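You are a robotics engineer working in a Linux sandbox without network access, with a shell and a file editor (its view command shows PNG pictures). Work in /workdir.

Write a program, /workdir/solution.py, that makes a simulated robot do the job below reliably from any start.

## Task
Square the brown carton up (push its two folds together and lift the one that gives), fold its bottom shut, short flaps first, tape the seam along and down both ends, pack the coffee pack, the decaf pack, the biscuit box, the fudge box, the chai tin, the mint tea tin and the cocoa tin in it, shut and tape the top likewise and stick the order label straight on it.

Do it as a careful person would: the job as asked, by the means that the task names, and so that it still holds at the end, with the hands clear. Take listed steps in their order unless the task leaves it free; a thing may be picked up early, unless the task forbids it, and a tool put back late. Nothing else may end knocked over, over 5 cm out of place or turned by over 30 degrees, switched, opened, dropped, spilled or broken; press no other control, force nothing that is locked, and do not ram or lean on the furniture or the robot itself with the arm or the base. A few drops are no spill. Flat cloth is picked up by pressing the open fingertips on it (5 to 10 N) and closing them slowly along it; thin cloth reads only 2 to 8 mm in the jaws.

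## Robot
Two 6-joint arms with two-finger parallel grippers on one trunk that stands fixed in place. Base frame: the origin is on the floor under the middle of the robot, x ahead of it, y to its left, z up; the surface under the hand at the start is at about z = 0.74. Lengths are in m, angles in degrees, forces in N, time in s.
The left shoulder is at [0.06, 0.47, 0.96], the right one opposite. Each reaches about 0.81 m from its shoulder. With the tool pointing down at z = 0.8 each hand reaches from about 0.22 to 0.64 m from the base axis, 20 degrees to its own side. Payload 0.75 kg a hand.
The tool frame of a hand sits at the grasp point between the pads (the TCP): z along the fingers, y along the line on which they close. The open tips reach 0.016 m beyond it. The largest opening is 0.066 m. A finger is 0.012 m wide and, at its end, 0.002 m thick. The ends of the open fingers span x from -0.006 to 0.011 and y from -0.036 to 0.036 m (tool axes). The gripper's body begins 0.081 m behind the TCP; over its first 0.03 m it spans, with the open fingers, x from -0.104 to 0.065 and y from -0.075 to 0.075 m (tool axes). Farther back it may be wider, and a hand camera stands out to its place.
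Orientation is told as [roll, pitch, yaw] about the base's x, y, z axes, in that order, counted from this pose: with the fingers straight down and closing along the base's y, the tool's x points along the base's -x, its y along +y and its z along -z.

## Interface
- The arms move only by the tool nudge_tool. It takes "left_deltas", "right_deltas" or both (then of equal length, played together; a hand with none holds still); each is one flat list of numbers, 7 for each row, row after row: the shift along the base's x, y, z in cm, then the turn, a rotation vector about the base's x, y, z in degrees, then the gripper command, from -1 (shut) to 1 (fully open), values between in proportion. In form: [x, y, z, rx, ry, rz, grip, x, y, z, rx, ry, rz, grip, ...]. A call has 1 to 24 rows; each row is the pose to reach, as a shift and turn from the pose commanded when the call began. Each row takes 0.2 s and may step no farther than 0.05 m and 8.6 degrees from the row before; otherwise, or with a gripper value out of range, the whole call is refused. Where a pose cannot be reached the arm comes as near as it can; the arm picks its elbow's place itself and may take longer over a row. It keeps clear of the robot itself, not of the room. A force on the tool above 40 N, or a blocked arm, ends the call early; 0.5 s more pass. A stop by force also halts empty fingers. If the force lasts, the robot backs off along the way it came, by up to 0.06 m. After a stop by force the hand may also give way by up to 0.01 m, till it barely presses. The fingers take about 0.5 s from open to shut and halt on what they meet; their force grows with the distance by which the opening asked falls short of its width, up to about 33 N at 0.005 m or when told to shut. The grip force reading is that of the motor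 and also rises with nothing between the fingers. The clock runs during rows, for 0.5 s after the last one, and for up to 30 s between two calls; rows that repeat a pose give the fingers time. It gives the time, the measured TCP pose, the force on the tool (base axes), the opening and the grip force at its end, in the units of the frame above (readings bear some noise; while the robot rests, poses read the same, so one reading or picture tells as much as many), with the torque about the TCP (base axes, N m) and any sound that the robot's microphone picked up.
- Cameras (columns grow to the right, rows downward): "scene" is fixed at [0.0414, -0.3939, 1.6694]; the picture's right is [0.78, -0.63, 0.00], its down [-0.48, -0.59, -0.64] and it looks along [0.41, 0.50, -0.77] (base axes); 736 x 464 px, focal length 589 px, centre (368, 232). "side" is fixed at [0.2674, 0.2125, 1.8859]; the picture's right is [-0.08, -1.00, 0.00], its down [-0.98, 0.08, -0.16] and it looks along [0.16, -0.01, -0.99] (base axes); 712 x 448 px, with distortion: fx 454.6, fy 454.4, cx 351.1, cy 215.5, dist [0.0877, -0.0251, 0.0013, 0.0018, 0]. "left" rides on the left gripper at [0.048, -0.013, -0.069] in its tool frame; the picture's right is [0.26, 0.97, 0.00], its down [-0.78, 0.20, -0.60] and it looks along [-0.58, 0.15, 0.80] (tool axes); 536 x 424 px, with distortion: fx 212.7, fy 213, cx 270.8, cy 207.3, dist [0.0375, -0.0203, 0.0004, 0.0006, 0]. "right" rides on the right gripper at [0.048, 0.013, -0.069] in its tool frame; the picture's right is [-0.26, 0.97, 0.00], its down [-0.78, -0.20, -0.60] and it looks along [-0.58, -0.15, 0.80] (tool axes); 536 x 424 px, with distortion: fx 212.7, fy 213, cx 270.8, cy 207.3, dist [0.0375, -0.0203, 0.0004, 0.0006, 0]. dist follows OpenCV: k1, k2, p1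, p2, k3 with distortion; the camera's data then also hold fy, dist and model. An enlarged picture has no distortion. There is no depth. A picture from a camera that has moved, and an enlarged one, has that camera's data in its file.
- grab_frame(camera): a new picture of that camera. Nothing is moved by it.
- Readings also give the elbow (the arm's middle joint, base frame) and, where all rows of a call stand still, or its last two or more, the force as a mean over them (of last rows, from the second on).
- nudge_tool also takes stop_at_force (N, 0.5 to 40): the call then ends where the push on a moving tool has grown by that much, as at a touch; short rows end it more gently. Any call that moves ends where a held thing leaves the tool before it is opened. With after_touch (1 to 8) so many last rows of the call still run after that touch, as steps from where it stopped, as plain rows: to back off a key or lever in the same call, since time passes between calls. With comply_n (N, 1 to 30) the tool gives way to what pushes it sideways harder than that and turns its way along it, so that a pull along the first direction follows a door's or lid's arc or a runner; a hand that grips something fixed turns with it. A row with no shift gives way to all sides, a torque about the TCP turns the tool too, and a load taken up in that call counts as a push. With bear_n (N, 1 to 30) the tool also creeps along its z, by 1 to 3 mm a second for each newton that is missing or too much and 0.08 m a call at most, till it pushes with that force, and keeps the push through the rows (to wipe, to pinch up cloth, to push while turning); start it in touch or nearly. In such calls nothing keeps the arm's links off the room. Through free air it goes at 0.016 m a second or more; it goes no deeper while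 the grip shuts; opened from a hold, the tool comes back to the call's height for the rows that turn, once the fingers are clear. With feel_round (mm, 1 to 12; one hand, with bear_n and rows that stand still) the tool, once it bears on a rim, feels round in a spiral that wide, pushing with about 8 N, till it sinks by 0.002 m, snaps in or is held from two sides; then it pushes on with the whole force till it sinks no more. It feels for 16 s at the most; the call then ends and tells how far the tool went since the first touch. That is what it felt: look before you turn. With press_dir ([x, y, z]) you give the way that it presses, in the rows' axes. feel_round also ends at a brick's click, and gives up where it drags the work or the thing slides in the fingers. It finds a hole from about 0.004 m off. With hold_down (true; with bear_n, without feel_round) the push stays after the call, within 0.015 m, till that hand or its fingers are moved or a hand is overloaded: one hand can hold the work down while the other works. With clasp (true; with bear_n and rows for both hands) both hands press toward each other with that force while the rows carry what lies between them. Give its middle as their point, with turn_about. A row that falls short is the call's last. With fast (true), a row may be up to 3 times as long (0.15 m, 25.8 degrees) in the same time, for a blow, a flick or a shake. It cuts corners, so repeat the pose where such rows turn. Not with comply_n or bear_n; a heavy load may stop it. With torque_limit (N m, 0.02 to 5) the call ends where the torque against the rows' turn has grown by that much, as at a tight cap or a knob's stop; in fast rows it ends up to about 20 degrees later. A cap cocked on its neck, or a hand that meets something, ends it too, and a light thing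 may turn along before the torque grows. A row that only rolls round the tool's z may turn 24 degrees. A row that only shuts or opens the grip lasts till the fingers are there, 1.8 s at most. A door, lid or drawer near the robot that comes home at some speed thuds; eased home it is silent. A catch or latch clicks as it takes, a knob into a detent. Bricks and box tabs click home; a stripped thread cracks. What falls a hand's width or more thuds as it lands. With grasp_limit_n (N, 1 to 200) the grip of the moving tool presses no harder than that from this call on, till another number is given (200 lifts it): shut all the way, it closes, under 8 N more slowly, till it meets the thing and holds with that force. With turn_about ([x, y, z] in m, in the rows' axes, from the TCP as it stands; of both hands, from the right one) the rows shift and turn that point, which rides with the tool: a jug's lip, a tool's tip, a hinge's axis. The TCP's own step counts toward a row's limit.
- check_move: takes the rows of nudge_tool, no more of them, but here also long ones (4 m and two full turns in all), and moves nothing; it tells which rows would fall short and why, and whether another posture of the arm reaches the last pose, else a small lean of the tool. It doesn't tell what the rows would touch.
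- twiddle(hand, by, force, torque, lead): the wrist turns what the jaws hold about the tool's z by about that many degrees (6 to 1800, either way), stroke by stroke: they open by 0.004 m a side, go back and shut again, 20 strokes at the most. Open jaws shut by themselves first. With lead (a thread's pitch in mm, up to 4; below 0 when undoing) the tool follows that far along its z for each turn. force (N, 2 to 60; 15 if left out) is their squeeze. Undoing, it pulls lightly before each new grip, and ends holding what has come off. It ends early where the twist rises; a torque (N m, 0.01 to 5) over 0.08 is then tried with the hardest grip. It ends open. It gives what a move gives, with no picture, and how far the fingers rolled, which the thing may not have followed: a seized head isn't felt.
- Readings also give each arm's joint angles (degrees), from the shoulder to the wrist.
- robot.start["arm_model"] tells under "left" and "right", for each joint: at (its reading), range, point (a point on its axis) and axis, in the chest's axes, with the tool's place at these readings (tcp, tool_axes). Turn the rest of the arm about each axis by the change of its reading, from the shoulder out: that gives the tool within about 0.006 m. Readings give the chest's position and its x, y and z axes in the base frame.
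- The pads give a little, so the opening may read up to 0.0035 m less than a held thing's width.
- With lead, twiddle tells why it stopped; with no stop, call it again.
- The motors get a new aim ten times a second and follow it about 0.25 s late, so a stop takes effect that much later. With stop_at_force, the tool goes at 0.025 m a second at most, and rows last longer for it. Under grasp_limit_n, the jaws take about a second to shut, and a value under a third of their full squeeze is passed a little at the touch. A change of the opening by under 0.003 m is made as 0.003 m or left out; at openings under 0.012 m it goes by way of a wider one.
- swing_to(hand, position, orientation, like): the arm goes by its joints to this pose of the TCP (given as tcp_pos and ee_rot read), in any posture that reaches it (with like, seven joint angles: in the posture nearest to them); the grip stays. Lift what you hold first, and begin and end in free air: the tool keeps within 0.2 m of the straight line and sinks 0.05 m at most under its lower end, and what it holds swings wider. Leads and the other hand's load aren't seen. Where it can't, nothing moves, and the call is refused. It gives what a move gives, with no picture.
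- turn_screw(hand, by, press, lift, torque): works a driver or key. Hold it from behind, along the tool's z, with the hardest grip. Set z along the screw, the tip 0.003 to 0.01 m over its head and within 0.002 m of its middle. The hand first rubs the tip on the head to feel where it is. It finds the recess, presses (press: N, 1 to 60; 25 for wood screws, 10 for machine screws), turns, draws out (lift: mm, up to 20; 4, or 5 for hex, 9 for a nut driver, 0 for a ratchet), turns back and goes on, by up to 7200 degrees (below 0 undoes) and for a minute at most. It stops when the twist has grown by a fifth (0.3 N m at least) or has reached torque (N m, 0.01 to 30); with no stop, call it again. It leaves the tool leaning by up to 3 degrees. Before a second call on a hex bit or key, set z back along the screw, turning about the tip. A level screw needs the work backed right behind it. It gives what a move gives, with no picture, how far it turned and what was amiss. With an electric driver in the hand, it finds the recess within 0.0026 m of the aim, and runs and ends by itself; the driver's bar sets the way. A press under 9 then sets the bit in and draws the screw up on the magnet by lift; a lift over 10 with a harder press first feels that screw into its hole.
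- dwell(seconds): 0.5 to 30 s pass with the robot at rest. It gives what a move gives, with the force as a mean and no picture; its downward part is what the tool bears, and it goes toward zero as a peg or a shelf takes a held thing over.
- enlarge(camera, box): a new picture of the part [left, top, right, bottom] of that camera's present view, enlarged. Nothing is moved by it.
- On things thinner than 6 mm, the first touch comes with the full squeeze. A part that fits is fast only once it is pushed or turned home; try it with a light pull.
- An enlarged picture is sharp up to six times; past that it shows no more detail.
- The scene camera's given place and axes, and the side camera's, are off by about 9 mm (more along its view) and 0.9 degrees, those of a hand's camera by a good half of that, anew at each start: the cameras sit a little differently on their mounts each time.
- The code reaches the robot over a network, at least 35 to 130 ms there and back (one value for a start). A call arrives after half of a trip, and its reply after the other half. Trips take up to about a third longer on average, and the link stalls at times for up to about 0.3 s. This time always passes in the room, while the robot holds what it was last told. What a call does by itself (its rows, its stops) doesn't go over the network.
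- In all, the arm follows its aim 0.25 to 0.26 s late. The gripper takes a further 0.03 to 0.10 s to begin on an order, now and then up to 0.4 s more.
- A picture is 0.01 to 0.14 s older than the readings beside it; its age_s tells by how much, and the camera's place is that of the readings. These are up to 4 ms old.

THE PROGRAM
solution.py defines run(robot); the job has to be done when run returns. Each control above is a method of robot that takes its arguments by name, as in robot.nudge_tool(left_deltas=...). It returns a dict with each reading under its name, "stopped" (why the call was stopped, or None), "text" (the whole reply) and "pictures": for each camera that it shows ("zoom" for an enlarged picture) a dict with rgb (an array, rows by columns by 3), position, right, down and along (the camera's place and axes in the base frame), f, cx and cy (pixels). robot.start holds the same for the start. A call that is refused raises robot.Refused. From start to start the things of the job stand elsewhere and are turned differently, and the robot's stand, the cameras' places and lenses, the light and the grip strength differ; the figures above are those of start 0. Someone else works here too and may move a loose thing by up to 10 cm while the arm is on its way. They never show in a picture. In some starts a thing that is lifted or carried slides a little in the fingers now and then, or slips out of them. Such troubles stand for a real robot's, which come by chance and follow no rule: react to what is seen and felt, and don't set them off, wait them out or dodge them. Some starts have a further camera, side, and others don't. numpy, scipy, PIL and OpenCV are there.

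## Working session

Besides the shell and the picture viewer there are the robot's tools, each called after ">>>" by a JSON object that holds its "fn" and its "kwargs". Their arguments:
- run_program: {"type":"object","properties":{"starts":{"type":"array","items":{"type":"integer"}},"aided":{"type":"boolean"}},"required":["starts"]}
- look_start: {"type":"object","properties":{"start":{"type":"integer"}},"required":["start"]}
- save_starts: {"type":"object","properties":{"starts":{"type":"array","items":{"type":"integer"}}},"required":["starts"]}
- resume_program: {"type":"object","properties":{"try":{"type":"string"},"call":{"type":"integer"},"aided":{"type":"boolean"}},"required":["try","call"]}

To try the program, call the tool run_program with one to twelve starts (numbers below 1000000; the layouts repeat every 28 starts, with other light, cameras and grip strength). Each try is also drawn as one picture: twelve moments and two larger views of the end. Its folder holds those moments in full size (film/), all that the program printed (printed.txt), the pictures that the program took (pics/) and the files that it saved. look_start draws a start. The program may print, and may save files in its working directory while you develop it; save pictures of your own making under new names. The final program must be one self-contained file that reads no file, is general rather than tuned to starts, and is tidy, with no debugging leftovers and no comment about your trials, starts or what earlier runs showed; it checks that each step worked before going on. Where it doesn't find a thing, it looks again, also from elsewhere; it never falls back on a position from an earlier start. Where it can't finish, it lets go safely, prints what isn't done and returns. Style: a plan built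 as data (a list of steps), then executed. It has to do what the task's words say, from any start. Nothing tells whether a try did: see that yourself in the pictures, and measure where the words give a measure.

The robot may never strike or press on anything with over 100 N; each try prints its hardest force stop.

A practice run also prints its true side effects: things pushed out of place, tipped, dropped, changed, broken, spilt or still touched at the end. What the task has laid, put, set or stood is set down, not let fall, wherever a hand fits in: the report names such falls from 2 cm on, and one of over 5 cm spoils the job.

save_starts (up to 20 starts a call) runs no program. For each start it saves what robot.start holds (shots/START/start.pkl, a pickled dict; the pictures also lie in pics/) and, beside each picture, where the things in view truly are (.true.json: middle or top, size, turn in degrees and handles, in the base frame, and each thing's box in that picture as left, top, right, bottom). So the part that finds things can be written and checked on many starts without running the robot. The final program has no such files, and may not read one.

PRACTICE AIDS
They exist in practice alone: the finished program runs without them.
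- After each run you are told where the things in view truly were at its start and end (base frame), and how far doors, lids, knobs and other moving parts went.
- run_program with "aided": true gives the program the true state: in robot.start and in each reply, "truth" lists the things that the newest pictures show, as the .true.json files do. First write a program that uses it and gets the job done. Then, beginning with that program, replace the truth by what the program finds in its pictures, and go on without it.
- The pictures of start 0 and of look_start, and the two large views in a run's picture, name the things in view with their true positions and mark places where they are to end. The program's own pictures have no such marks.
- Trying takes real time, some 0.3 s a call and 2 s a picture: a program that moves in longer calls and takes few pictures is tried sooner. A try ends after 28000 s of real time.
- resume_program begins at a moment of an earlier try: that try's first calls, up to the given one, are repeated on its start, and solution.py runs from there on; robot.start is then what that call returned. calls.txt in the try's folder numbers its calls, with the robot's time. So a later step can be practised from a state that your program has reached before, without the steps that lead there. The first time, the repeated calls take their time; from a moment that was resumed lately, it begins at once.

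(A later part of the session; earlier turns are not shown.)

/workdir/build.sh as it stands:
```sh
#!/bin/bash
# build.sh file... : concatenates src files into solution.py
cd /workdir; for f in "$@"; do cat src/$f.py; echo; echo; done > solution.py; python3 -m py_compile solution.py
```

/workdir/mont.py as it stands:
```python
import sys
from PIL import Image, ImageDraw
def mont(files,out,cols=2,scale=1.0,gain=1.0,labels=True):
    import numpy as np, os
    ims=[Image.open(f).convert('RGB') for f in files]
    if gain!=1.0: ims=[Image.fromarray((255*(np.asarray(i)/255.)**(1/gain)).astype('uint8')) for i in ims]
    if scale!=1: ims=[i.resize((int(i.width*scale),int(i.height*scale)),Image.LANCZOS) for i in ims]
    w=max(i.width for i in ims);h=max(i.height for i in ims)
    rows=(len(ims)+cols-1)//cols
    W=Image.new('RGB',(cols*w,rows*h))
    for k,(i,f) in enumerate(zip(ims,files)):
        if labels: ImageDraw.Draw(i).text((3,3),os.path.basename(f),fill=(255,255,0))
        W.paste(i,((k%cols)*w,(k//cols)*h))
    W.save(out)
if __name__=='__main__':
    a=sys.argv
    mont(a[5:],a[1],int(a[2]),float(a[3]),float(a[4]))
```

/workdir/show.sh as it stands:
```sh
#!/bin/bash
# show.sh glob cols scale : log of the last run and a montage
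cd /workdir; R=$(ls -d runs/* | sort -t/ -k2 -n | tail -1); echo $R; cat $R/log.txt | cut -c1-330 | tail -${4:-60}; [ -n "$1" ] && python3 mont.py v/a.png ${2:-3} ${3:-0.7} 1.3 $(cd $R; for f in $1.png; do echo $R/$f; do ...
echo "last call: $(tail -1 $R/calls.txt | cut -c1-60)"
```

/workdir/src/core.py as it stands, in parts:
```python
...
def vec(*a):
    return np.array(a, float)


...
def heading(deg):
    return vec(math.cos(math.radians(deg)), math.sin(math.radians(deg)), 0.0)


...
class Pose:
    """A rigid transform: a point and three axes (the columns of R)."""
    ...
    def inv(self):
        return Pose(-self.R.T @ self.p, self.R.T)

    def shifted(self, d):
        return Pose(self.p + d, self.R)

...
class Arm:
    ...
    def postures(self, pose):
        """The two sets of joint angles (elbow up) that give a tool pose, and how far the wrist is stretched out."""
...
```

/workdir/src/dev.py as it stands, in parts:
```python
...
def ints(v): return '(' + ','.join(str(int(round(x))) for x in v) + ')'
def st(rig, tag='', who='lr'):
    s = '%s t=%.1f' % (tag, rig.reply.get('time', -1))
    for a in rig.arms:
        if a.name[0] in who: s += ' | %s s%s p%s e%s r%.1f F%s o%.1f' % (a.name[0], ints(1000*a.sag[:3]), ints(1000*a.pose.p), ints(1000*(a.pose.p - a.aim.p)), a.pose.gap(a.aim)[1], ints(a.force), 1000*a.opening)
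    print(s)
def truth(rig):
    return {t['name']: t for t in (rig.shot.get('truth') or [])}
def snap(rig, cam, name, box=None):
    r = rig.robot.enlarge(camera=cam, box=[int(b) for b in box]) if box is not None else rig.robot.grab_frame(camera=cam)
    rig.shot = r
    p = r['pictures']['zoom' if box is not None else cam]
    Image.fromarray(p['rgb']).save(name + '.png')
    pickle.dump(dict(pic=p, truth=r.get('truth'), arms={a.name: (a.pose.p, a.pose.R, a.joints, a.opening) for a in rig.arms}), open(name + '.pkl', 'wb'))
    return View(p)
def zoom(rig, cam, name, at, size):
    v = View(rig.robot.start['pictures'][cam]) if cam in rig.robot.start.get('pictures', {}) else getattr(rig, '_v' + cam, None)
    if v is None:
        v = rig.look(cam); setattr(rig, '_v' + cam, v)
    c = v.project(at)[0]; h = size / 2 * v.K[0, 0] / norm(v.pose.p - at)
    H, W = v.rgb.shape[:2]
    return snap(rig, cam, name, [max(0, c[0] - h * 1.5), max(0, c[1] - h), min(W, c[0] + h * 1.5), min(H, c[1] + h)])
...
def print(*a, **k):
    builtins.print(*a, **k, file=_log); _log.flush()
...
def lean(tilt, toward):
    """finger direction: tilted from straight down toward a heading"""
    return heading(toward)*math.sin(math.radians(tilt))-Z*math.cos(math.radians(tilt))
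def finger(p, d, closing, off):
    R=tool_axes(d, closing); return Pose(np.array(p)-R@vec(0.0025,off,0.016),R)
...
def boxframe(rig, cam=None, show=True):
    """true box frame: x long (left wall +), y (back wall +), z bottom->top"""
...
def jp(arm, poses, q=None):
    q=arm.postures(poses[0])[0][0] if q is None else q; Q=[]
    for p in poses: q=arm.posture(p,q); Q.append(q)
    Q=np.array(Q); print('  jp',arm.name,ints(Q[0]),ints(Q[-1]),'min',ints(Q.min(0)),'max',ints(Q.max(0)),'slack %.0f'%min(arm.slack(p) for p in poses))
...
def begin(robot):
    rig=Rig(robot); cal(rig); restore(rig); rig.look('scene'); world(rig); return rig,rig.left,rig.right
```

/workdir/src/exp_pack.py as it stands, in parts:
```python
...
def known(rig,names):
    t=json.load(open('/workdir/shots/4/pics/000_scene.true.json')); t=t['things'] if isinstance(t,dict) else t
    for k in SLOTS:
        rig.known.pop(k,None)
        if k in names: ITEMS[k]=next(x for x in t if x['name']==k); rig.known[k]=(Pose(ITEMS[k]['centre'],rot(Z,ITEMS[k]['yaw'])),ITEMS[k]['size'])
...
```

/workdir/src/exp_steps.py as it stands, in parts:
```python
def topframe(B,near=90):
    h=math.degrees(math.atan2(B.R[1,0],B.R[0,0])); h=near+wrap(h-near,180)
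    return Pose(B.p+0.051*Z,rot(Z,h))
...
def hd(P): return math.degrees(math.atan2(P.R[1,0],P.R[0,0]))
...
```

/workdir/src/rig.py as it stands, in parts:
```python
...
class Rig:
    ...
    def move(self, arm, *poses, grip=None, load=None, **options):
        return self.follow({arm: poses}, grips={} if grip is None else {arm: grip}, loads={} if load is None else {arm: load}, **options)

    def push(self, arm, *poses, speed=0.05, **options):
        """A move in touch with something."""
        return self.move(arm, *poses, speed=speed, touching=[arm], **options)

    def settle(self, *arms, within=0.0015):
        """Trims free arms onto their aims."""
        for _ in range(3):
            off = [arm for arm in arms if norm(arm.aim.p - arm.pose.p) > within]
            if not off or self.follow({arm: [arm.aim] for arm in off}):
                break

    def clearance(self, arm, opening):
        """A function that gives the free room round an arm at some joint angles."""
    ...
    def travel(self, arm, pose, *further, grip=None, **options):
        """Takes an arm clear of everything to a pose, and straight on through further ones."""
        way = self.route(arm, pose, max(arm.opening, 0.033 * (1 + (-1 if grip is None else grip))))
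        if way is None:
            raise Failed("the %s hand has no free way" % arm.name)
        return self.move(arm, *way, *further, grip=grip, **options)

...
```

```bash
cd /workdir; cat src/see.py src/calib.py; sed -n 365,382p runs/024_start4/solution.py
```

```text
# ---------------------------------------------------------------- pictures

TABLE = 0.74


class View:
    """A picture with the camera that took it."""

    def __init__(self, data, arm=None):
        self.rgb = np.ascontiguousarray(data["rgb"])
        R = np.column_stack([data["right"], data["down"], data["along"]])
        self.pose = self.told = Pose(data["position"], Rotation.from_matrix(R).as_matrix())
        self.K = np.array([[data["f"], 0, data["cx"]], [0, data.get("fy", data["f"]), data["cy"]], [0, 0, 1.0]])
        self.dist = np.array(data.get("dist", np.zeros(5)), float)
        self.size = np.array(self.rgb.shape[1::-1])
        self.clear = np.ones(self.rgb.shape[:2], bool)
        self.arm, self.masks = arm, {}
        if arm:
            self.joints = arm.joints
            self.in_hand = arm.told.inv() @ self.told
            self.tool = arm.chain(arm.joints)[2].inv() @ arm.told
            self.place()

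    def place(self):
        """Puts a hand camera where the arm's calibration says it was."""
        arm = self.arm
        self.pose = arm.chain(self.joints + arm.offsets)[2] @ self.tool @ arm.lens @ self.in_hand

    def grey(self):
        """Samples of the table's colour."""
        grid = np.array([[x, y, TABLE] for x in np.arange(0.3, 0.62, 0.01) for y in np.arange(-0.6, 0.6, 0.01)])
        rgb = self.at(self.rgb, self.project(grid[self.sees(grid)])).astype(float)
        return rgb[(rgb.min(1) > 0.75 * rgb.max(1)) & (rgb.max(1) > 45)]

    def balance(self, grey):
        """Scales the colours so that the table is 1 in each."""
        self.light = cv2.GaussianBlur((self.rgb / grey).astype(np.float32), (0, 0), 0.7)
        self.hsv = cv2.cvtColor(self.light, cv2.COLOR_RGB2HSV)

    def at(self, picture, pixels):
        px = np.clip(pixels.astype(int), 0, self.size - 1)
        return picture[px[:, 1], px[:, 0]]

    def sees(self, points, margin=2):
        c, px = self.pose.inv() @ points, self.project(points)
        ahead = c[:, 2] > 0.55 * np.hypot(c[:, 0], c[:, 1]) + 0.01
        return ahead & np.all((px > margin) & (px < self.size - margin), 1) & self.at(self.clear, px)

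    def project(self, points):
        c = self.pose.inv() @ np.atleast_2d(points)
        depth = np.maximum(c[:, 2], 1e-3)
        x, y = c[:, 0] / depth, c[:, 1] / depth
        k1, k2, p1, p2, k3 = self.dist
        r2 = np.minimum(x * x + y * y, 3.0)
        g = 1 + r2 * (k1 + r2 * (k2 + r2 * k3))
        u = x * g + 2 * p1 * x * y + p2 * (r2 + 2 * x * x)
        v = y * g + 2 * p2 * x * y + p1 * (r2 + 2 * y * y)
        return np.column_stack([u * self.K[0, 0] + self.K[0, 2], v * self.K[1, 1] + self.K[1, 2]])

    def sights(self, pixels):
        """The directions of pixels, in the camera's axes."""
        if not len(pixels):
            return np.zeros((0, 3))
        n = cv2.undistortPoints(np.asarray(pixels, float).reshape(-1, 1, 2), self.K, self.dist).reshape(-1, 2)
        return units(np.column_stack([n, np.ones(len(n))]))

    def on_level(self, pixels, z):
        d = self.sights(pixels) @ self.pose.R.T
        return self.pose.p + d * ((z - self.pose.p[2]) / np.minimum(d[:, 2], -1e-3))[:, None]


def units(v):
    return v / np.linalg.norm(v, axis=-1, keepdims=True)


class Colour:
    """A hue with the saturation and brightness (the table's is 1) that go with it."""

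    def __init__(self, hue, spread, saturation, brightness=(0.15, 9.0), tint=None):
        self.hue, self.spread, self.saturation, self.brightness = hue, spread, saturation, brightness
        rgb = cv2.cvtColor(np.float32([[[hue, 1, 1]]]), cv2.COLOR_HSV2RGB)[0, 0]
        self.tint = np.float32(unit(rgb - rgb.mean()) if tint is None else tint)

    def mask(self, view):
        if self not in view.masks:
            h, s, v = cv2.split(view.hsv)
            view.masks[self] = ((np.abs(wrap(h - self.hue)) <= self.spread) & (s >= self.saturation[0]) & (s <= self.saturation[1])
                                & (v >= self.brightness[0]) & (v <= self.brightness[1]))
        return view.masks[self]


CARD = Colour(32, 11, (0.24, 0.66))
TAPE = Colour(31, 10, (0.62, 1))
RED = Colour(3, 11, (0.5, 1))
BLACK = Colour(0, 180, (0, 0.4), (0, 0.55), tint=-np.ones(3) / 6)
WHITE = Colour(0, 180, (0, 0.25), (1.15, 9), tint=np.ones(3) / 6)

# ---------------------------------------------------------------- shapes


def block(size, at=(0, 0, 0), rounded=0.0):
    """The corners of a block that stands on the point given."""
    signs = np.array([[a, b, c] for a in (-1, 1) for b in (-1, 1) for c in (-1, 1)])
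    cuts = 0.586 * rounded * (1 - np.eye(3)) if rounded else np.zeros((1, 3))
    return np.vstack([signs * (np.array(size) / 2 - cut) for cut in cuts]) + at + Z * size[2] / 2


def drum(radius, height, at):
    return np.array([heading(a) * radius + Z * z for a in range(0, 360, 15) for z in (0, height)]) + at


def edges_of(points):
    """The edges of a convex body: for each, its two ends and the normals of its two faces."""
    hull = ConvexHull(points)
    normal = hull.equations[:, :3]
    return np.array([[*points[np.delete(corners, k)], normal[i], normal[j]]
                     for i, corners in enumerate(hull.simplices) for k, j in enumerate(hull.neighbors[i])
                     if i < j and normal[i] @ normal[j] < 0.999])


def border(a, b, face, outward):
    """The free edge of a thin sheet."""
    return [a, b, face, unit(0.05 * outward - face)]


class Thing:
    """A rigid thing of coloured parts, [(colour, edges), ...]; it is searched for by blocks, [(colour, size, foot), ...]."""

    def __init__(self, name, parts, blocks, period=180):
        self.name, self.parts, self.blocks, self.period = name, parts, blocks, period
        self.size, self.pose = vec(*blocks[0][1]), None

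    def stand(self, x, y, yaw):
        self.pose = Pose(vec(x, y, TABLE), rot(Z, yaw))

    @property
    def yaw(self):
        return math.degrees(math.atan2(self.pose.R[1, 0], self.pose.R[0, 0]))

    @property
    def place(self):
        return vec(*self.pose.p[:2], self.yaw)


def pack(name, size, colour, rounded=0.0):
    return Thing(name, [(colour, edges_of(block(size, rounded=rounded)))], [(colour, size, (0, 0, 0))])


def tin(name, colour):
    shape = np.vstack([block((0.0454, 0.0454, 0.001)), block((0.0474, 0.0474, 0.0001), (0, 0, 0.0357))])
    return Thing(name, [(colour, edges_of(shape))], [(colour, (0.048, 0.048, 0.036), (0, 0, 0))], 90)


def goods():
    return [pack("coffee pack", (0.095, 0.048, 0.034), BLACK, 0.006),
            pack("decaf pack", (0.095, 0.048, 0.034), Colour(223, 14, (0.42, 1)), 0.0065),
            pack("biscuit box", (0.1, 0.045, 0.03), Colour(43, 7, (0.62, 1))),
            pack("fudge box", (0.075, 0.045, 0.028), Colour(338, 12, (0.28, 0.8))),
            tin("chai tin", Colour(3, 11, (0.36, 1))),
            tin("mint tea tin", Colour(115, 30, (0.22, 1))),
            tin("cocoa tin", Colour(22, 7, (0.55, 1)))]


def flat_carton():
    """The flat carton about its middle: the flaps' edges lie along y, the folds along x."""
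    edges = [border(vec(0.137 * s, -0.202, 0.0138), vec(0.137 * s, 0.032, 0.0138), Z, s * X) for s in (-1, 1)]
    for y, low, high in ((-0.204, 0.006, 0.0138), (0.203, 0.0005, 0.008)):
        edges += [[vec(-0.045, y, z), vec(0.045, y, z), face, Y * np.sign(y)] for z, face in ((low, -Z), (high, Z))]
        edges += [[vec(0.055 * s, y - 0.001 * np.sign(y), z), vec(0.128 * s, y - 0.001 * np.sign(y), z), face, Y * np.sign(y)]
                  for s in (-1, 1) for z, face in ((low, -Z), (high, Z))]
    return Thing("flat carton", [(CARD, np.array(edges))], [(CARD, (0.272, 0.407, 0.004), (0, 0, 0.006))])


def tape_gun():
    """The gun lying on its side, about the middle of its outline: x runs from the handle to the roller."""
    handle, roll = (RED, (0.1305, 0.022, 0.03), (-0.08825, -0.017, 0.014)), (0.036, 0.0085, 0.005)
    return Thing("tape gun", [(RED, edges_of(block(*handle[1:], 0.006))), (TAPE, edges_of(drum(0.054, 0.048, roll)))],
                 [handle, (RED, (0.06, 0.06, 0.002), (*roll[:2], 0.052))], 360)


def order_label():
    size, foot = (0.114, 0.076, 0.0002), (0, 0, 0.075)
    return Thing("order label", [(WHITE, edges_of(block(size, foot)))], [(WHITE, size, foot)])


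# ---------------------------------------------------------------- fitting


def solve(misses, x, sigma, soft, rounds=4, likely=None):
    """Makes the misses small, paying little heed to those well over `soft`; x keeps within about sigma of what is likely."""
    likely, x = x if likely is None else likely, np.array(x, float)
    for _ in range(rounds):
        r = misses(x)
        J = np.column_stack([(misses(x + 1e-3 * step) - r) / 1e-3 for step in np.diag(sigma)])
        weight = 0.25 / (soft ** 2 + r ** 2)
        step = np.linalg.solve(J.T @ (J * weight[:, None]) + np.eye(len(x)), -J.T @ (weight * r) - (x - likely) / sigma)
        x += step * sigma
        if np.abs(step).max() < 0.003:
            break
    return x, misses(x)


def trace(view, thing, reach):
    """Finds a thing's outline within so many pixels of where it should be: rows of (sight, edge's start, edge's end)."""
    found = [np.zeros((0, 3, 3))]
    eye = thing.pose.inv() @ view.pose.p
    for colour, edges in thing.parts:
        a, b, one, other = edges.transpose(1, 0, 2)
        rim = np.sum(one * (eye - a), 1) * np.sum(other * (eye - a), 1) < 0
        a, b, out = a[rim], b[rim], (one + other)[rim]
        across = units(np.cross(a - eye, b - eye))
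        flip = (np.sum(across * out, 1) < 0)[:, None]
        a, b, across = np.where(flip, b, a), np.where(flip, a, b), np.where(flip, -across, across)
        length = view.K[0, 0] * np.linalg.norm(units(a - eye) - units(b - eye), axis=1)
        count = np.where(length < 3, 0, np.ceil(np.sqrt(length / 2))).astype(int)
        if not count.sum():
            continue
        which = np.repeat(np.arange(len(a)), count)
        points = a[which] + (b - a)[which] * np.concatenate([(np.arange(n) + 1) / (n + 1) for n in count])[:, None]
        px = view.project(thing.pose @ points)
        normal = units(view.project(thing.pose @ (points + 1e-4 * across[which])) - px + 1e-9)
        steps = np.arange(-reach - 3, reach + 3.1, 0.5)
        line = np.float32(px[:, None] + steps[:, None] * normal[:, None] - 0.5)
        tint = cv2.remap(view.light, line[..., 0], line[..., 1], cv2.INTER_LINEAR) @ colour.tint
        fall = np.minimum(tint[:, 3:-9], tint[:, 1:-11] + 0.05) - np.maximum(tint[:, 9:-3], tint[:, 12:])
        best, rows = 6 + np.argmax(fall * (1 - 0.2 * np.abs(steps[6:-6]) / reach), 1), np.arange(len(px))
        near = tint[rows[:, None], best[:, None] + np.arange(-4, 5)]
        slope = np.maximum(-np.diff(near, axis=1), 0) ** 2 + 1e-12
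        px = px + normal * (steps[best] + slope @ np.arange(-1.75, 1.8, 0.5) / slope.sum(1))[:, None]
        own = colour.mask(view)
        ok = (view.sees(thing.pose @ points, 5) & (fall[rows, best - 6] > 0.045) & view.at(view.clear, px + 3 * normal)
              & (view.at(own, px - 1.5 * normal) | view.at(own, px - 2.5 * normal)))
        if colour is not BLACK:
            ok &= view.at(view.hsv[..., 2], px + 3 * normal) > 0.25
        found.append(np.stack([view.sights(px[ok]), a[which][ok], b[which][ok]], 1))
    return np.concatenate(found)


def off_edge(view, thing, traced):
    """By how many pixels traced points lie outside the thing's edges."""
    eye = thing.pose.inv() @ view.pose
    across = units(np.cross(traced[:, 1] - eye.p, traced[:, 2] - eye.p))
    return view.K[0, 0] * np.sum(across * (traced[:, 0] @ eye.R.T), 1)


def paint(views, colour, heights, cells):
    """For places on the table: 1 where the views agree on a body of this colour between two heights, -1 where on none."""
    votes, weights = 0.0, 0.1
    for view in views:
        mask = cv2.morphologyEx(colour.mask(view).astype(np.uint8), cv2.MORPH_CLOSE, np.ones((5, 5))) > 0
        levels = [np.column_stack([cells, np.full(len(cells), TABLE + z)]) for z in heights]
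        seen = np.array([view.sees(points) for points in levels])
        filled = np.all(~seen | [view.at(mask, view.project(points)) for points in levels], 0)
        steep = np.maximum(units(view.pose.p - levels[0])[:, 2], 0) ** 2
        weight = steep * np.where(filled, seen.mean(0), 1.0)
        votes, weights = votes + weight * (2.0 * filled - 1), weights + weight
    return votes / weights


def search(views, thing, area, avoid=(), cell=0.004):
    """The likeliest place (x, y, yaw) of a thing within an area (two corners), and how well it fits, from 0 to 1."""
    reach = max(norm(np.abs(foot[:2]) + np.array(size[:2]) / 2) for _, size, foot in thing.blocks) + 0.015
    half = math.ceil(reach / cell)
    xs, ys = (np.arange(low - half * cell, high + half * cell, cell) for low, high in zip(*area))
    cells = np.stack(np.meshgrid(xs, ys, indexing="ij"), -1)
    maps = [np.float32(paint(views, colour, (foot[2] + 0.25 * size[2], foot[2] + size[2]), cells.reshape(-1, 2))).reshape(cells.shape[:2])
            for colour, size, foot in thing.blocks]
    free = np.ones(cells.shape[:2], bool)
    for at, radius in avoid:
        free &= np.linalg.norm(cells - at[:2], axis=-1) > radius
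    local = np.stack(np.meshgrid(*[np.arange(-half, half + 1) * cell] * 2, indexing="ij"), -1)
    best = (None, -1.0)
    for yaw in np.arange(-thing.period / 2, thing.period / 2, min(15.0, 0.6 / reach)):
        fit = 0.0
        for (_, size, foot), painted in zip(thing.blocks, maps):
            beyond = (np.abs(local @ rot(Z, yaw)[:2, :2] - foot[:2]) - np.array(size[:2]) / 2).max(-1)
            core, ring = (beyond < 0) & (beyond > -0.03), (beyond > 0.002) & (beyond < 0.012)
            fit = fit + cv2.filter2D(painted, -1, np.float32(core / core.sum() - ring / ring.sum()), borderType=cv2.BORDER_CONSTANT)
        fit = np.where(free, fit / 2 / len(maps), -1)[half:-half, half:-half]
        i, j = np.unravel_index(np.argmax(fit), fit.shape)
        if fit[i, j] > best[1]:
            best = (vec(*cells[i + half, j + half], yaw), float(fit[i, j]))
    return best


def refine(views, thing):
    """Fits a thing's place to its outline; gives how many points of the outline fit."""
    for reach, soft in ((9, 3.0), (5, 1.2), (3, 0.6)):
        traces = [(view, thing, trace(view, thing, reach)) for view in views]
        traces = [t for t in traces if len(t[2]) > 2]
        if not traces:
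            return 0

        def misses(place):
            thing.stand(*place)
            return np.concatenate([off_edge(*t) for t in traces])
        left = solve(misses, thing.place, vec(0.05, 0.05, 10), soft)[1]
    return int(np.sum(np.abs(left) < 1.5))
# ---------------------------------------------------------------- calibration

BENCH = ((0.2, -0.7), (0.8, 0.8))  # the part of the table that the arms can work on
FINGERTIPS = np.array([[0.0085, -0.0328, 0.016], [0.0085, 0.0328, 0.016]])
ARM_SIGMA = np.r_[np.full(6, 3.0), np.full(3, 0.005), np.full(3, 0.4)]


def around(at, radius):
    return (at[0] - radius, at[1] - radius), (at[0] + radius, at[1] + radius)


def study_hand(arm, views):
    """Learns a hand camera's colour balance and where it sees the open fingers."""
    arm.grey = np.median(np.vstack([view.grey() for view in views]), 0)
    bright = np.sort([view.rgb.max(2) for view in views], 0)[-2] / arm.grey.mean()
    dark = cv2.resize(np.float32(bright), None, fx=4, fy=4, interpolation=cv2.INTER_CUBIC) < 0.65
    outlines = sorted(cv2.findContours(np.uint8(dark), cv2.RETR_EXTERNAL, cv2.CHAIN_APPROX_NONE)[0], key=len)[-2:]
    outlines = sorted(((c[:, 0] + 0.5) / 4 for c in outlines), key=lambda c: c[:, 0].mean())
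    arm.tips = views[0].sights([c[np.argmax(c @ vec(0.55 * inward + 0.25 * arm.side, -1))] for c, inward in zip(outlines, (1, -1))])
    arm.clear = cv2.dilate(np.uint8(cv2.GaussianBlur(bright, (3, 3), 0) < 0.55), np.ones((3, 3))) == 0
    for view in views:
        view.balance(arm.grey)
        view.clear = arm.clear


def tip_misses(view):
    seen = (view.arm.lens @ view.in_hand).inv() @ FINGERTIPS
    return view.K[0, 0] * (seen[:, :2] / seen[:, 2:] - view.arm.tips[:, :2] / view.arm.tips[:, 2:]).ravel()


def adjust(arms, views, things, misses, soft, tips=0.7):
    """Fits both arms' joint offsets, their cameras' seats and the things' places to what was seen."""
    own = [next(view for view in views if view.arm is arm) for arm in arms]

    def all_misses(x):
        for arm, numbers in zip(arms, x[:24].reshape(2, 12)):
            arm.offsets, arm.lens = numbers[:6], Pose(numbers[6:9], from_turn(numbers[9:]))
        for view in views:
            view.place()
        for thing, place in zip(things, x[24:].reshape(-1, 3)):
            thing.stand(*place)
        return np.concatenate([misses()] + [tip_misses(view) * soft / tips for view in own] * 4)

    x = np.concatenate([np.r_[arm.offsets, arm.lens.p, turn_of(arm.lens.R)] for arm in arms] + [thing.place for thing in things])
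    sigma = np.r_[ARM_SIGMA, ARM_SIGMA, np.tile([0.05, 0.05, 10], len(things))]
    return solve(all_misses, x, sigma, soft, likely=np.r_[np.zeros(24), x[24:]])[1]


def keep_clear_of(things):
    """Circles on the table that the things fill."""
    return [(thing.pose @ vec(*foot), max(size[:2]) / 2 + 0.03) for thing in things for _, size, foot in thing.blocks]


def spot(views, thing, avoid):
    """Where most single views find a thing, with each view's own finding; nothing if none does."""
    finds = [(view, *search([view], thing, BENCH, avoid, 0.008)) for view in views]
    finds = [find for find in finds if find[2] > 0.45]
    if not finds:
        return []
    near = lambda find: [other for other in finds if norm(other[1][:2] - find[1][:2]) < 0.08]
    finds = near(max(finds, key=lambda find: sum(fit - 0.4 for _, _, fit in near(find)) + find[2]))
    thing.stand(*max(finds, key=lambda find: find[2])[1])
    return finds


def calibrate(arms, views, gun, carton, items):
    """Finds the things and the arms' errors together; gives the things that it found."""
    sightings = {gun: spot(views, gun, [])}
    taken = keep_clear_of([gun] if gun.pose else [])
    sightings.update({thing: spot(views, thing, taken) for thing in [carton] + items if thing.blocks[0][0] is not BLACK})
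    middle = lambda thing: vec(0, 0, thing.blocks[0][2][2] + thing.size[2] / 2)
    marks = [(view, thing, view.project(vec(*place[:2], TABLE) + middle(thing))[0])
             for thing, finds in sightings.items() for view, place, _ in finds]
    things = [thing for thing, finds in sightings.items() if finds]
    for soft in (10, 3):
        adjust(arms, views, things, lambda: np.concatenate([v.project(t.pose @ middle(t))[0] - px for v, t, px in marks]), soft)
    for thing in things:
        thing.stand(*search(views, thing, around(thing.place, 0.04))[0])
    for reach, soft in ((9, 3.0), (5, 1.2), (3, 0.6)):
        traces = [(view, thing, trace(view, thing, reach)) for view in views for thing in things]
        traces = [t for t in traces if len(t[2]) > 2]
        misses = adjust(arms, views, things, lambda: np.concatenate([off_edge(*t) for t in traces]), soft)
    return misses
def frame(rig):
    t=truth(rig)['brown carton']; return Pose(vec(t['centre'][0],t['centre'][1],0.74),rot(Z,t['yaw']+90))


SURVEY = [((0.36, 0.39, 0.91, -40, -5, 90), (0.51, -0.01, 0.95, 35, -30, 75)),
          ((0.46, 0.13, 1.11, -50, -30, 90), (0.47, -0.44, 0.92, 35, 5, 90)),
          ((0.40, 0.12, 0.94, 15, -30, 60), (0.30, -0.41, 0.94, 25, -20, 90)),
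          ((0.43, 0.22, 0.90, -50, 20, 0), (0.49, -0.41, 0.91, 45, -10, 0)),
          ((0.44, 0.16, 0.90, 0, -10, -90), (0.45, -0.25, 1.00, 45, -25, -90)),
          ((0.30, 0.24, 0.92, -20, -30, -90), (0.33, -0.36, 1.03, 0, -15, 0)),
          ((0.36, 0.32, 0.90, -40, -20, -15), (0.45, -0.03, 0.92, 40, 5, 30)),
          ((0.36, 0.35, 1.03, 0, -10, 0), (0.35, -0.02, 0.99, 5, -25, 30))]
def attitude(x, y, z, rx, ry, rz):
    return Pose(vec(x, y, z), rot(X, rx) @ rot(Y, ry) @ rot(Z, rz) @ DOWN)
def run(robot):
    rig = Rig(robot); L, R = rig.arms; D=[]
    for k,pair in enumerate(SURVEY):
        rig.swing({a:attitude(*p) for a,p in zip(rig.arms,pair)},hold=1,speed=0.24,spin=42)
```

```bash
cd /workdir; cat > src/exp.py <<'EOF'
START=4
def experiment(robot):
    rig,L,R=begin(robot); known(rig,[])
    B=boxframe(rig,'scene'); rig.box=(B,(0.25,0.18,0.11)); T=topframe(B,0).shifted(0.002*Z); h=hd(T)
    E=T@Pose(vec(0,-0.043,0)); G=Pose(*KEEP['G']); rig.known.pop('order label',None)
    def info(tag,name,at=None):
        st(rig,tag); zoom(rig,'scene',name,E.p+0.02*Z,0.2); t=truth(rig).get('order label'); boxframe(rig); print('    ',t and (ints(1000*(T.inv()@vec(*t['centre']))),t['yaw']-h,t.get('tilt')))
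    at=lambda dx,dz: E@Pose(vec(dx,0,dz))@G
    rig.travel(R,at(0.028,0.11),speed=0.15,spin=30); rig.move(R,at(0.028,0.09)); rig.settle(R); info('above','a0'); snap(rig,'right','b0')
    rig.move(R,at(0.028,0.065),speed=0.05); info('touch','a1')
    rig.move(R,at(0.012,0.04),speed=0.05); info('lay','a2'); snap(rig,'right','b1')
    rig.move(R,at(0.003,0.02),speed=0.05); info('lay','a3')
    rig.move(R,at(0.001,0.008),speed=0.05); info('lay','a4'); snap(rig,'right','b2')
    press=lambda x,z,y=0: finger(E@vec(x,y,z),lean(35,h-90),-heading(h),0)
    jp(L,[press(0.04,0.05),press(0.04,0)]); print(rig.clearance(L,0)(L.postures(press(0.04,0))[0][0]))
    rig.travel(L,press(0.04,0.05),press(0.04,0.015),grip=-1); rig.settle(L)
    rig.push(L,press(0.04,0),load=-8*Z); info('press','a5')
    rig.push(R,R.aim,grip=-0.7,hold=2); info('open','a6')
    rig.push(R,at(-0.03,0.012)); info('out','a7')
    rig.move(R,at(-0.06,0.05)); info('away','a8')
EOF
./build.sh core see calib rig dev exp_steps exp_pack exp_close exp_f exp_label exp
```

```text
(no output)
```

>>> {"fn": "resume_program", "kwargs": {"try": "110_start4", "call": 589, "aided": true}}

```text
start 4: the program ran to its end; ended at 1007 s after 23 calls; force stops 0; side effects: tp label is still touched; picture: runs/111_start4/film.png
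truly, at the start (base frame, m): brown carton middle [0.4, -0.085, 0.742], turned -90.0 degrees; coffee pack middle [0.304, 0.172, 0.757], turned -114.0 degrees; brown carton inside top [0.355, -0.085, 0.828], turned -90.0 degrees; decaf pack middle [0.42, 0.333, 0.757], turned 74.0 degrees; biscuit box middle [0.461, 0.151, 0.755], turned 24.0 degrees; fudge box middle [0.603, -0.041, 0.754], turned -148.0 degrees; chai tin middle [0.575, 0.096, 0.758], turned 164.0 degrees; mint tea tin middle [0.5, 0.245, 0.758], turned 106.0 degrees; cocoa tin middle [0.618, 0.211, 0.758], turned 14.0 degrees; order label middle [0.645, -0.47, 0.815], turned -90.0 degrees; brown carton left bottom flap middle [0.31, -0.05, 0.749], turned to 0.0 degrees (shut 90.0, open 0.0); brown carton front bottom flap middle [0.306, -0.085, 0.742], turned to 0.0 degrees (shut 90.0, open 0.0); brown carton left wall middle [0.4, -0.05, 0.749], turned to 2.0 degrees (shut 90.0, open 0.0); brown carton back bottom flap middle [0.306, -0.255, 0.752], turned to 0.0 degrees (shut 90.0, open 0.0); brown carton back wall middle [0.4, -0.255, 0.752], turned to 178.0 degrees (shut 90.0, open 0.0); brown carton left top flap middle [0.49, -0.05, 0.749], turned to 0.0 degrees (shut 90.0, open 0.0)
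truly, at the end (base frame, m): brown carton middle [0.364, -0.13, 0.792], turned 158.0 degrees; order label middle [0.383, -0.088, 0.855], turned -112.0 degrees; brown carton right top flap middle [0.322, -0.019, 0.839], turned to 90.0 degrees (shut 90.0, open 0.0); brown carton front top flap middle [0.38, -0.09, 0.843], turned to 90.2 degrees (shut 90.0, open 0.0); brown carton left top flap middle [0.468, -0.079, 0.839], turned to 90.0 degrees (shut 90.0, open 0.0); brown carton back top flap middle [0.41, -0.008, 0.843], turned to 90.2 degrees (shut 90.0, open 0.0); brown carton right wall middle [0.282, -0.004, 0.792], turned to 89.1 degrees (shut 90.0, open 0.0); brown carton left wall middle [0.508, -0.094, 0.792], turned to 89.1 degrees (shut 90.0, open 0.0); brown carton back wall middle [0.426, 0.032, 0.792], turned to 90.9 degrees (shut 90.0, open 0.0); carton leaflet middle [0.789, -0.07, 0.873], turned -90.0 degrees
truly, parts that move: brown carton left bottom flap turns from 90 (shut) to 0 (open) degrees: 0 at the start, 0 to 0 on the way, 0 at the end; brown carton front bottom flap turns from 90 (shut) to 0 (open) degrees: 0 at the start, 0 to 0 on the way, 0 at the end; brown carton left wall turns from 90 (shut) to 0 (open) degrees: 2 at the start, 2 to 89.1 on the way, 89.1 at the end; brown carton back bottom flap turns from 90 (shut) to 0 (open) degrees: 0 at the start, 0 to 0 on the way, 0 at the end; brown carton back wall turns from 90 (shut) to 0 (open) degrees: 178 at the start, 90.9 to 178 on the way, 90.9 at the end; brown carton left top flap turns from 90 (shut) to 0 (open) degrees: 0 at the start, 0 to 90 on the way, 90 at the end; brown carton right top flap turns from 90 (shut) to 0 (open) degrees: 90 at the start, 90 to 90 on the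 way, 90 at the end; brown carton back top flap turns from 90 (shut) to 0 (open) degrees: 90.3 at the start, 90.2 to 90.3 on the way, 90.2 at the end
```

```bash
cd /workdir; ./show.sh 'a? b?' 4 0.55
```

```text
runs/111_start4
    B(396,-49,792) hd-21.5 up(0,0,100) phi89.1 res0.3 backT=90 frontT=90 leftT=90 rightT=90
above t=992.7 | l s(0,0,0) p(299,302,1012) e(-2,3,0) r0.2 F(1,0,0) o65.7 | r s(-2,5,13) p(356,-77,944) e(0,2,0) r0.4 F(2,7,-3) o0.0
    B(396,-49,792) hd-21.5 up(0,0,100) phi89.1 res0.3 backT=90 frontT=90 leftT=90 rightT=90
     ('(13,-38,57)', -89.51107365164097, 47)
touch t=994.7 | l s(0,0,0) p(299,302,1012) e(-2,3,1) r0.2 F(1,-2,0) o65.7 | r s(-2,5,8) p(355,-78,925) e(0,0,6) r0.7 F(0,2,2) o0.0
    B(396,-49,792) hd-21.5 up(0,0,100) phi89.1 res0.3 backT=90 frontT=90 leftT=90 rightT=90
     ('(14,-41,39)', -89.51107365164097, 45)
lay t=996.3 | l s(0,0,0) p(299,302,1012) e(-2,3,1) r0.2 F(1,-1,0) o65.7 | r s(-2,8,8) p(341,-76,894) e(0,-3,-1) r0.2 F(1,1,2) o0.0
    B(396,-49,792) hd-21.5 up(0,0,100) phi89.1 res0.3 backT=90 frontT=90 leftT=90 rightT=90
     ('(10,-44,22)', -89.51107365164097, 23)
lay t=998.3 | l s(0,0,0) p(299,302,1012) e(-2,3,1) r0.2 F(0,0,-1) o65.7 | r s(-3,8,8) p(333,-70,874) e(1,0,0) r0.4 F(-1,-7,2) o0.0
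    B(395,-49,792) hd-21.8 up(0,0,100) phi89.1 res0.3 backT=90 frontT=90 leftT=90 rightT=90
     ('(3,-41,13)', -89.51107365164097, 4)
lay t=999.8 | l s(0,0,0) p(299,302,1012) e(-2,3,1) r0.2 F(0,-1,0) o65.7 | r s(-4,9,2) p(333,-69,870) e(2,-1,7) r0.7 F(-2,-1,9) o0.1
    B(395,-49,792) hd-21.8 up(0,0,100) phi89.1 res0.3 backT=90 frontT=90 leftT=90 rightT=90
     ('(3,-41,10)', -90.51107365164097, 1)
  jp left (50,69,11,28,82,124) (50,73,11,29,78,121) min (50,69,11,28,78,121) max (50,73,11,29,82,124) slack -7
-0.004479802850699087
  >> t=1006.9 left hand out of reach, approached as far as the arm can: row 12 (row 12: the arm is stretched; short by 0.018 m and 3.0 degrees)
STOP t=1006.9 | l s(0,0,0) p(414,-73,904) e(0,0,0) r0.0 F(-3,3,0) o0.0 | r s(-4,9,2) p(332,-69,869) e(0,0,0) r0.0 F(0,0,10) o0.1
    box ([0.364, -0.13, 0.792], 158.0, 90) backT=90.2 backW=90.9 frontT=90.2 leftT=90.0 leftW=89.1 rightT=90.0 rightW=89.1
last call: 612 1007.1 s grab_frameTraceback (most recent call last):
  File "/workdir/mont.py", line 17, in <module>
    mont(a[5:],a[1],int(a[2]),float(a[3]),float(a[4]))
    ~~~~^^^^^^^^^^^^^^^^^^^^^^^^^^^^^^^^^^^^^^^^^^^^^^
  File "/workdir/mont.py", line 5, in mont
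    ims=[Image.open(f).convert('RGB') for f in files]
         ~~~~~~~~~~^^^
    fp = builtins.open(filename, "rb")
FileNotFoundError: [Errno 2] No such file or directory: 'runs/111_start4/a?'
```

```bash
cd /workdir; cat > show.sh <<'EOF'
#!/bin/bash
# show.sh globs cols scale lines : log of the last run and a montage
set -f
cd /workdir; set +f; R=$(ls -d runs/* | sort -t/ -k2 -n | tail -1); echo $R
[ "${4:-60}" != 0 ] && cat $R/log.txt | cut -c1-330 | tail -${4:-60}
set -f; G=($1); set +f; F=""; for g in "${G[@]}"; do F="$F $(ls $R/$g.png 2>/dev/null)"; done
[ -n "$1" ] && python3 mont.py v/a.png ${2:-3} ${3:-0.7} 1.3 $F
echo "last call: $(tail -1 $R/calls.txt | cut -c1-60)"
EOF
./show.sh 'a? b?' 3 0.6 0
```

```text
runs/111_start4
last call: 612 1007.1 s grab_frame
```

View /workdir/v/a.png

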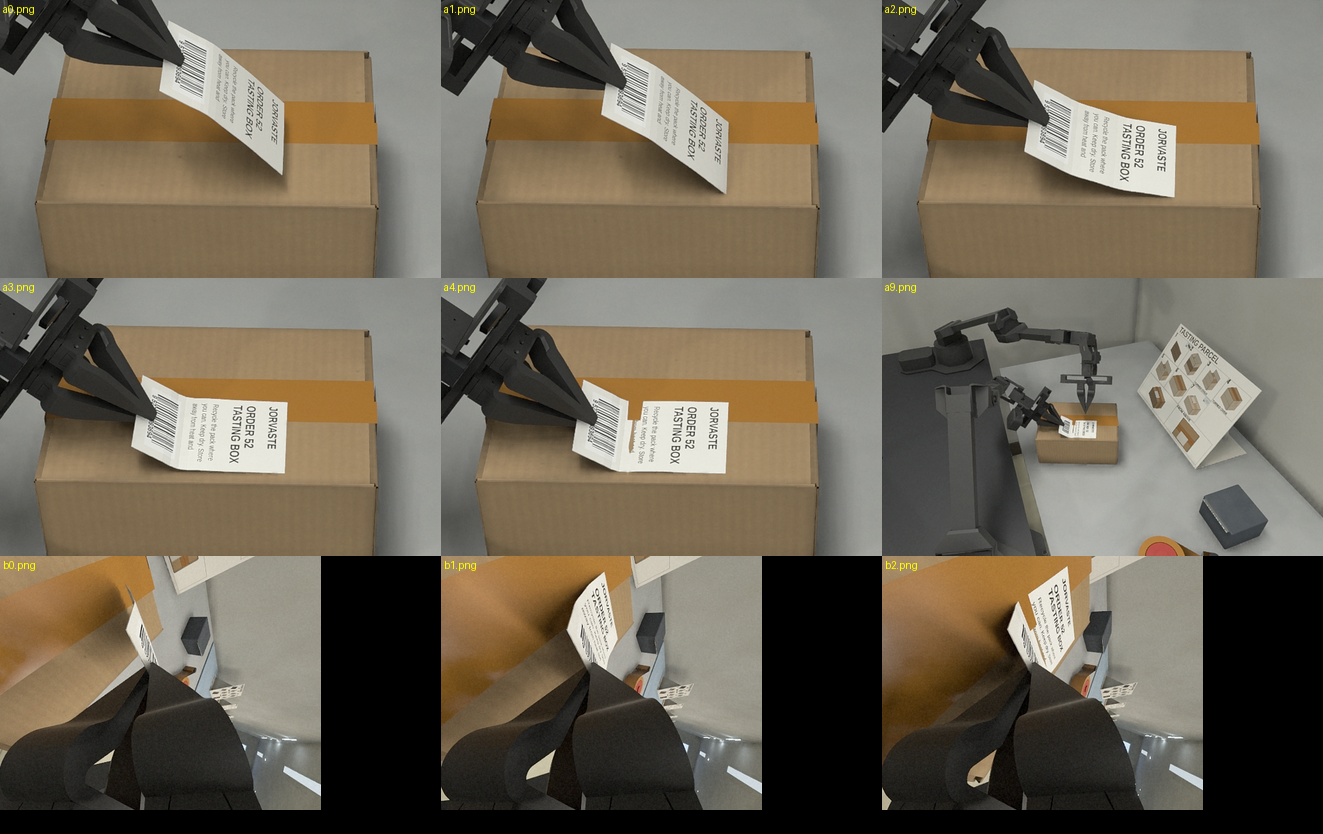

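```bash
cd /workdir; tail -24 runs/111_start4/calls.txt | cut -c1-70; cat > src/exp.py <<'EOF'
START=4
def experiment(robot):
    rig,L,R=begin(robot); known(rig,[])
    B=boxframe(rig,'scene'); rig.box=(B,(0.25,0.18,0.11)); T=topframe(B,0).shifted(0.002*Z); h=hd(T)
    E=T@Pose(vec(0,-0.043,0)); G=Pose(*KEEP['G']); rig.known.pop('order label',None)
    def info(tag,name,at=None):
        st(rig,tag); zoom(rig,'scene',name,E.p+0.02*Z,0.2); t=truth(rig).get('order label'); print('    ',t and (ints(1000*(T.inv()@vec(*t['centre']))),t['yaw']-h,t.get('tilt')))
    at=lambda dx,dz: E@Pose(vec(dx,0,dz))@G
    press=lambda x,z,y=0: finger(E@vec(x,y,z),lean(52,h-80),-heading(h),0)
    jp(L,[press(0.03,0.05),press(0.03,0)]); print(rig.clearance(L,0)(L.postures(press(0.03,0))[0][0]))
    rig.travel(L,press(0.03,0.05),press(0.03,0.015),grip=-1); rig.settle(L)
    rig.push(L,press(0.03,0),load=-8*Z); info('press','a0')
    rig.push(R,R.aim,grip=-0.7,hold=2); info('open','a1')
    rig.push(R,at(-0.012,0.02)); info('out','a2')
    rig.push(R,at(-0.03,0.022)); info('out','a3')
    rig.move(R,at(-0.06,0.05)); info('away','a4')
    rig.move(L,press(0.03,0.03)); info('away','a5')
    rig.travel(R,at(-0.1,0.12))
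    rig.move(L,press(0.0,0.015));rig.push(L,press(0.0,0),load=-8*Z); info('press','a6')
    rig.push(L,press(-0.045,0),load=-8*Z); info('press','a7')
    rig.move(L,press(-0.045,0.05)); info('away','a8')
EOF
./build.sh core see calib rig dev exp_steps exp_pack exp_close exp_f exp_label exp
```

```text
589 983.5 s grab_frame
590 983.6 s grab_frame
591 983.8 s grab_frame
592 989.4 s nudge_tool
593 990.2 s nudge_tool
594 991.0 s nudge_tool
595 991.9 s nudge_tool
596 992.7 s nudge_tool
597 992.9 s grab_frame
598 993.0 s enlarge
599 993.4 s grab_frame
600 994.7 s nudge_tool
601 994.9 s enlarge
602 996.3 s nudge_tool
603 996.6 s enlarge
604 996.9 s grab_frame
605 998.3 s nudge_tool
606 998.4 s enlarge
607 999.8 s nudge_tool
608 999.9 s enlarge
609 1000.3 s grab_frame
610 1003.9 s nudge_tool
611 1006.9 s nudge_tool
612 1007.1 s grab_frame
```

>>> {"fn": "resume_program", "kwargs": {"try": "111_start4", "call": 605, "aided": true}}

```text
start 4: the program ran to its end; ended at 1022 s after 27 calls; force stops 0; side effects: none; picture: runs/112_start4/film.png
truly, at the start (base frame, m): brown carton middle [0.4, -0.085, 0.742], turned -90.0 degrees; coffee pack middle [0.304, 0.172, 0.757], turned -114.0 degrees; brown carton inside top [0.355, -0.085, 0.828], turned -90.0 degrees; decaf pack middle [0.42, 0.333, 0.757], turned 74.0 degrees; biscuit box middle [0.461, 0.151, 0.755], turned 24.0 degrees; fudge box middle [0.603, -0.041, 0.754], turned -148.0 degrees; chai tin middle [0.575, 0.096, 0.758], turned 164.0 degrees; mint tea tin middle [0.5, 0.245, 0.758], turned 106.0 degrees; cocoa tin middle [0.618, 0.211, 0.758], turned 14.0 degrees; order label middle [0.645, -0.47, 0.815], turned -90.0 degrees; brown carton left bottom flap middle [0.31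, -0.05, 0.749], turned to 0.0 degrees (shut 90.0, open 0.0); brown carton front bottom flap middle [0.306, -0.085, 0.742], turned to 0.0 degrees (shut 90.0, open 0.0); brown carton left wall middle [0.4, -0.05, 0.749], turned to 2.0 degrees (shut 90.0, open 0.0); brown carton back bottom flap middle [0.306, -0.255, 0.752], turned to 0.0 degrees (shut 90.0, open 0.0); brown carton back wall middle [0.4, -0.255, 0.752], turned to 178.0 degrees (shut 90.0, open 0.0); brown carton left top flap middle [0.49, -0.05, 0.749], turned to 0.0 degrees (shut 90.0, open 0.0)
truly, at the end (base frame, m): brown carton middle [0.363, -0.13, 0.792], turned 158.0 degrees; order label middle [0.378, -0.086, 0.845], turned -111.0 degrees; brown carton right top flap middle [0.322, -0.019, 0.839], turned to 89.9 degrees (shut 90.0, open 0.0); brown carton front top flap middle [0.379, -0.09, 0.843], turned to 90.2 degrees (shut 90.0, open 0.0); brown carton back top flap middle [0.41, -0.008, 0.843], turned to 90.2 degrees (shut 90.0, open 0.0); brown carton right wall middle [0.281, -0.004, 0.792], turned to 89.1 degrees (shut 90.0, open 0.0); brown carton left top flap middle [0.467, -0.079, 0.839], turned to 89.9 degrees (shut 90.0, open 0.0); brown carton back wall middle [0.426, 0.032, 0.792], turned to 90.9 degrees (shut 90.0, open 0.0); brown carton left wall middle [0.508, -0.094, 0.792], turned to 89.1 degrees (shut 90.0, open 0.0); carton leaflet middle [0.789, -0.07, 0.873], turned -90.0 degrees
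truly, parts that move: brown carton left bottom flap turns from 90 (shut) to 0 (open) degrees: 0 at the start, 0 to 0 on the way, 0 at the end; brown carton front bottom flap turns from 90 (shut) to 0 (open) degrees: 0 at the start, 0 to 0 on the way, 0 at the end; brown carton left wall turns from 90 (shut) to 0 (open) degrees: 2 at the start, 2 to 89.1 on the way, 89.1 at the end; brown carton back bottom flap turns from 90 (shut) to 0 (open) degrees: 0 at the start, 0 to 0 on the way, 0 at the end; brown carton back wall turns from 90 (shut) to 0 (open) degrees: 178 at the start, 90.9 to 178 on the way, 90.9 at the end; brown carton left top flap turns from 90 (shut) to 0 (open) degrees: 0 at the start, 0 to 90 on the way, 89.9 at the end; brown carton right top flap turns from 90 (shut) to 0 (open) degrees: 90 at the start, 89.9 to 90 on the way, 89.9 at the end; brown carton back top flap turns from 90 (shut) to 0 (open) degrees: 90.3 at the start, 90.2 to 90.3 on the way, 90.2 at the end
```

```bash
cd /workdir; ./show.sh 'a?' 3 0.6
```

```text
runs/112_start4
    B(395,-49,792) hd-21.8 up(0,0,100) phi89.1 res0.3 backT=90 frontT=90 leftT=90 rightT=90
  jp left (48,50,57,52,52,98) (48,54,59,56,48,91) min (48,50,57,52,48,91) max (48,54,59,56,52,98) slack 13
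-0.005518304252148814
press t=1007.0 | l s(3,-5,13) p(407,-86,856) e(-3,0,3) r0.5 F(-2,2,10) o0.0 | r s(-3,8,8) p(331,-69,872) e(-1,1,-2) r0.4 F(0,-2,1) o0.0
     ('(1,-40,12)', -89.21744877895406, 2)
open t=1008.7 | l s(3,-5,13) p(407,-86,856) e(-3,0,3) r0.3 F(-2,2,9) o0.0 | r s(-3,8,8) p(332,-69,872) e(-1,0,-2) r0.4 F(0,-1,1) o10.0
     ('(0,-40,10)', -89.21744877895406, 2)
out t=1010.1 | l s(3,-5,13) p(407,-86,856) e(-3,0,3) r0.3 F(-2,3,10) o0.0 | r s(-3,8,8) p(315,-62,875) e(-2,2,1) r0.3 F(-2,-7,1) o10.0
     ('(-2,-41,0)', -89.21744877895406, 2)
out t=1011.5 | l s(3,-5,13) p(407,-86,856) e(-3,0,3) r0.3 F(-2,2,10) o0.0 | r s(-3,8,8) p(298,-55,878) e(-3,2,1) r0.3 F(-2,-9,1) o10.0
     ('(-2,-41,0)', -89.21744877895406, 2)
away t=1012.8 | l s(3,-5,13) p(407,-86,856) e(-3,0,3) r0.3 F(-2,1,10) o0.0 | r s(-1,7,12) p(271,-44,900) e(-2,2,-5) r0.5 F(0,-1,-4) o10.0
     ('(-2,-41,0)', -89.21744877895406, 2)
away t=1014.4 | l s(4,-5,17) p(409,-86,879) e(-1,0,-4) r0.3 F(0,-2,-4) o0.0 | r s(-1,7,12) p(271,-44,900) e(-2,2,-4) r0.4 F(1,0,-4) o10.0
     ('(-2,-41,0)', -89.21744877895406, 0)
press t=1018.2 | l s(5,-3,14) p(380,-74,856) e(-3,2,3) r0.4 F(2,-1,7) o0.0 | r s(-2,3,10) p(237,-26,978) e(1,5,3) r0.2 F(1,0,-3) o10.0
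     ('(-2,-41,0)', -89.21744877895406, 0)
press t=1020.2 | l s(5,-3,14) p(339,-56,855) e(-1,3,2) r0.3 F(4,-4,3) o0.0 | r s(-2,3,10) p(237,-26,978) e(1,5,4) r0.3 F(0,1,-4) o10.0
     ('(-2,-41,0)', -89.21744877895406, 0)
away t=1021.8 | l s(5,-3,13) p(341,-59,905) e(0,0,2) r0.3 F(0,1,-4) o0.0 | r s(-2,3,10) p(236,-26,979) e(0,5,4) r0.3 F(1,1,-2) o10.0
     ('(-2,-41,0)', -89.21744877895406, 0)
last call: 632 1021.9 s enlarge
```

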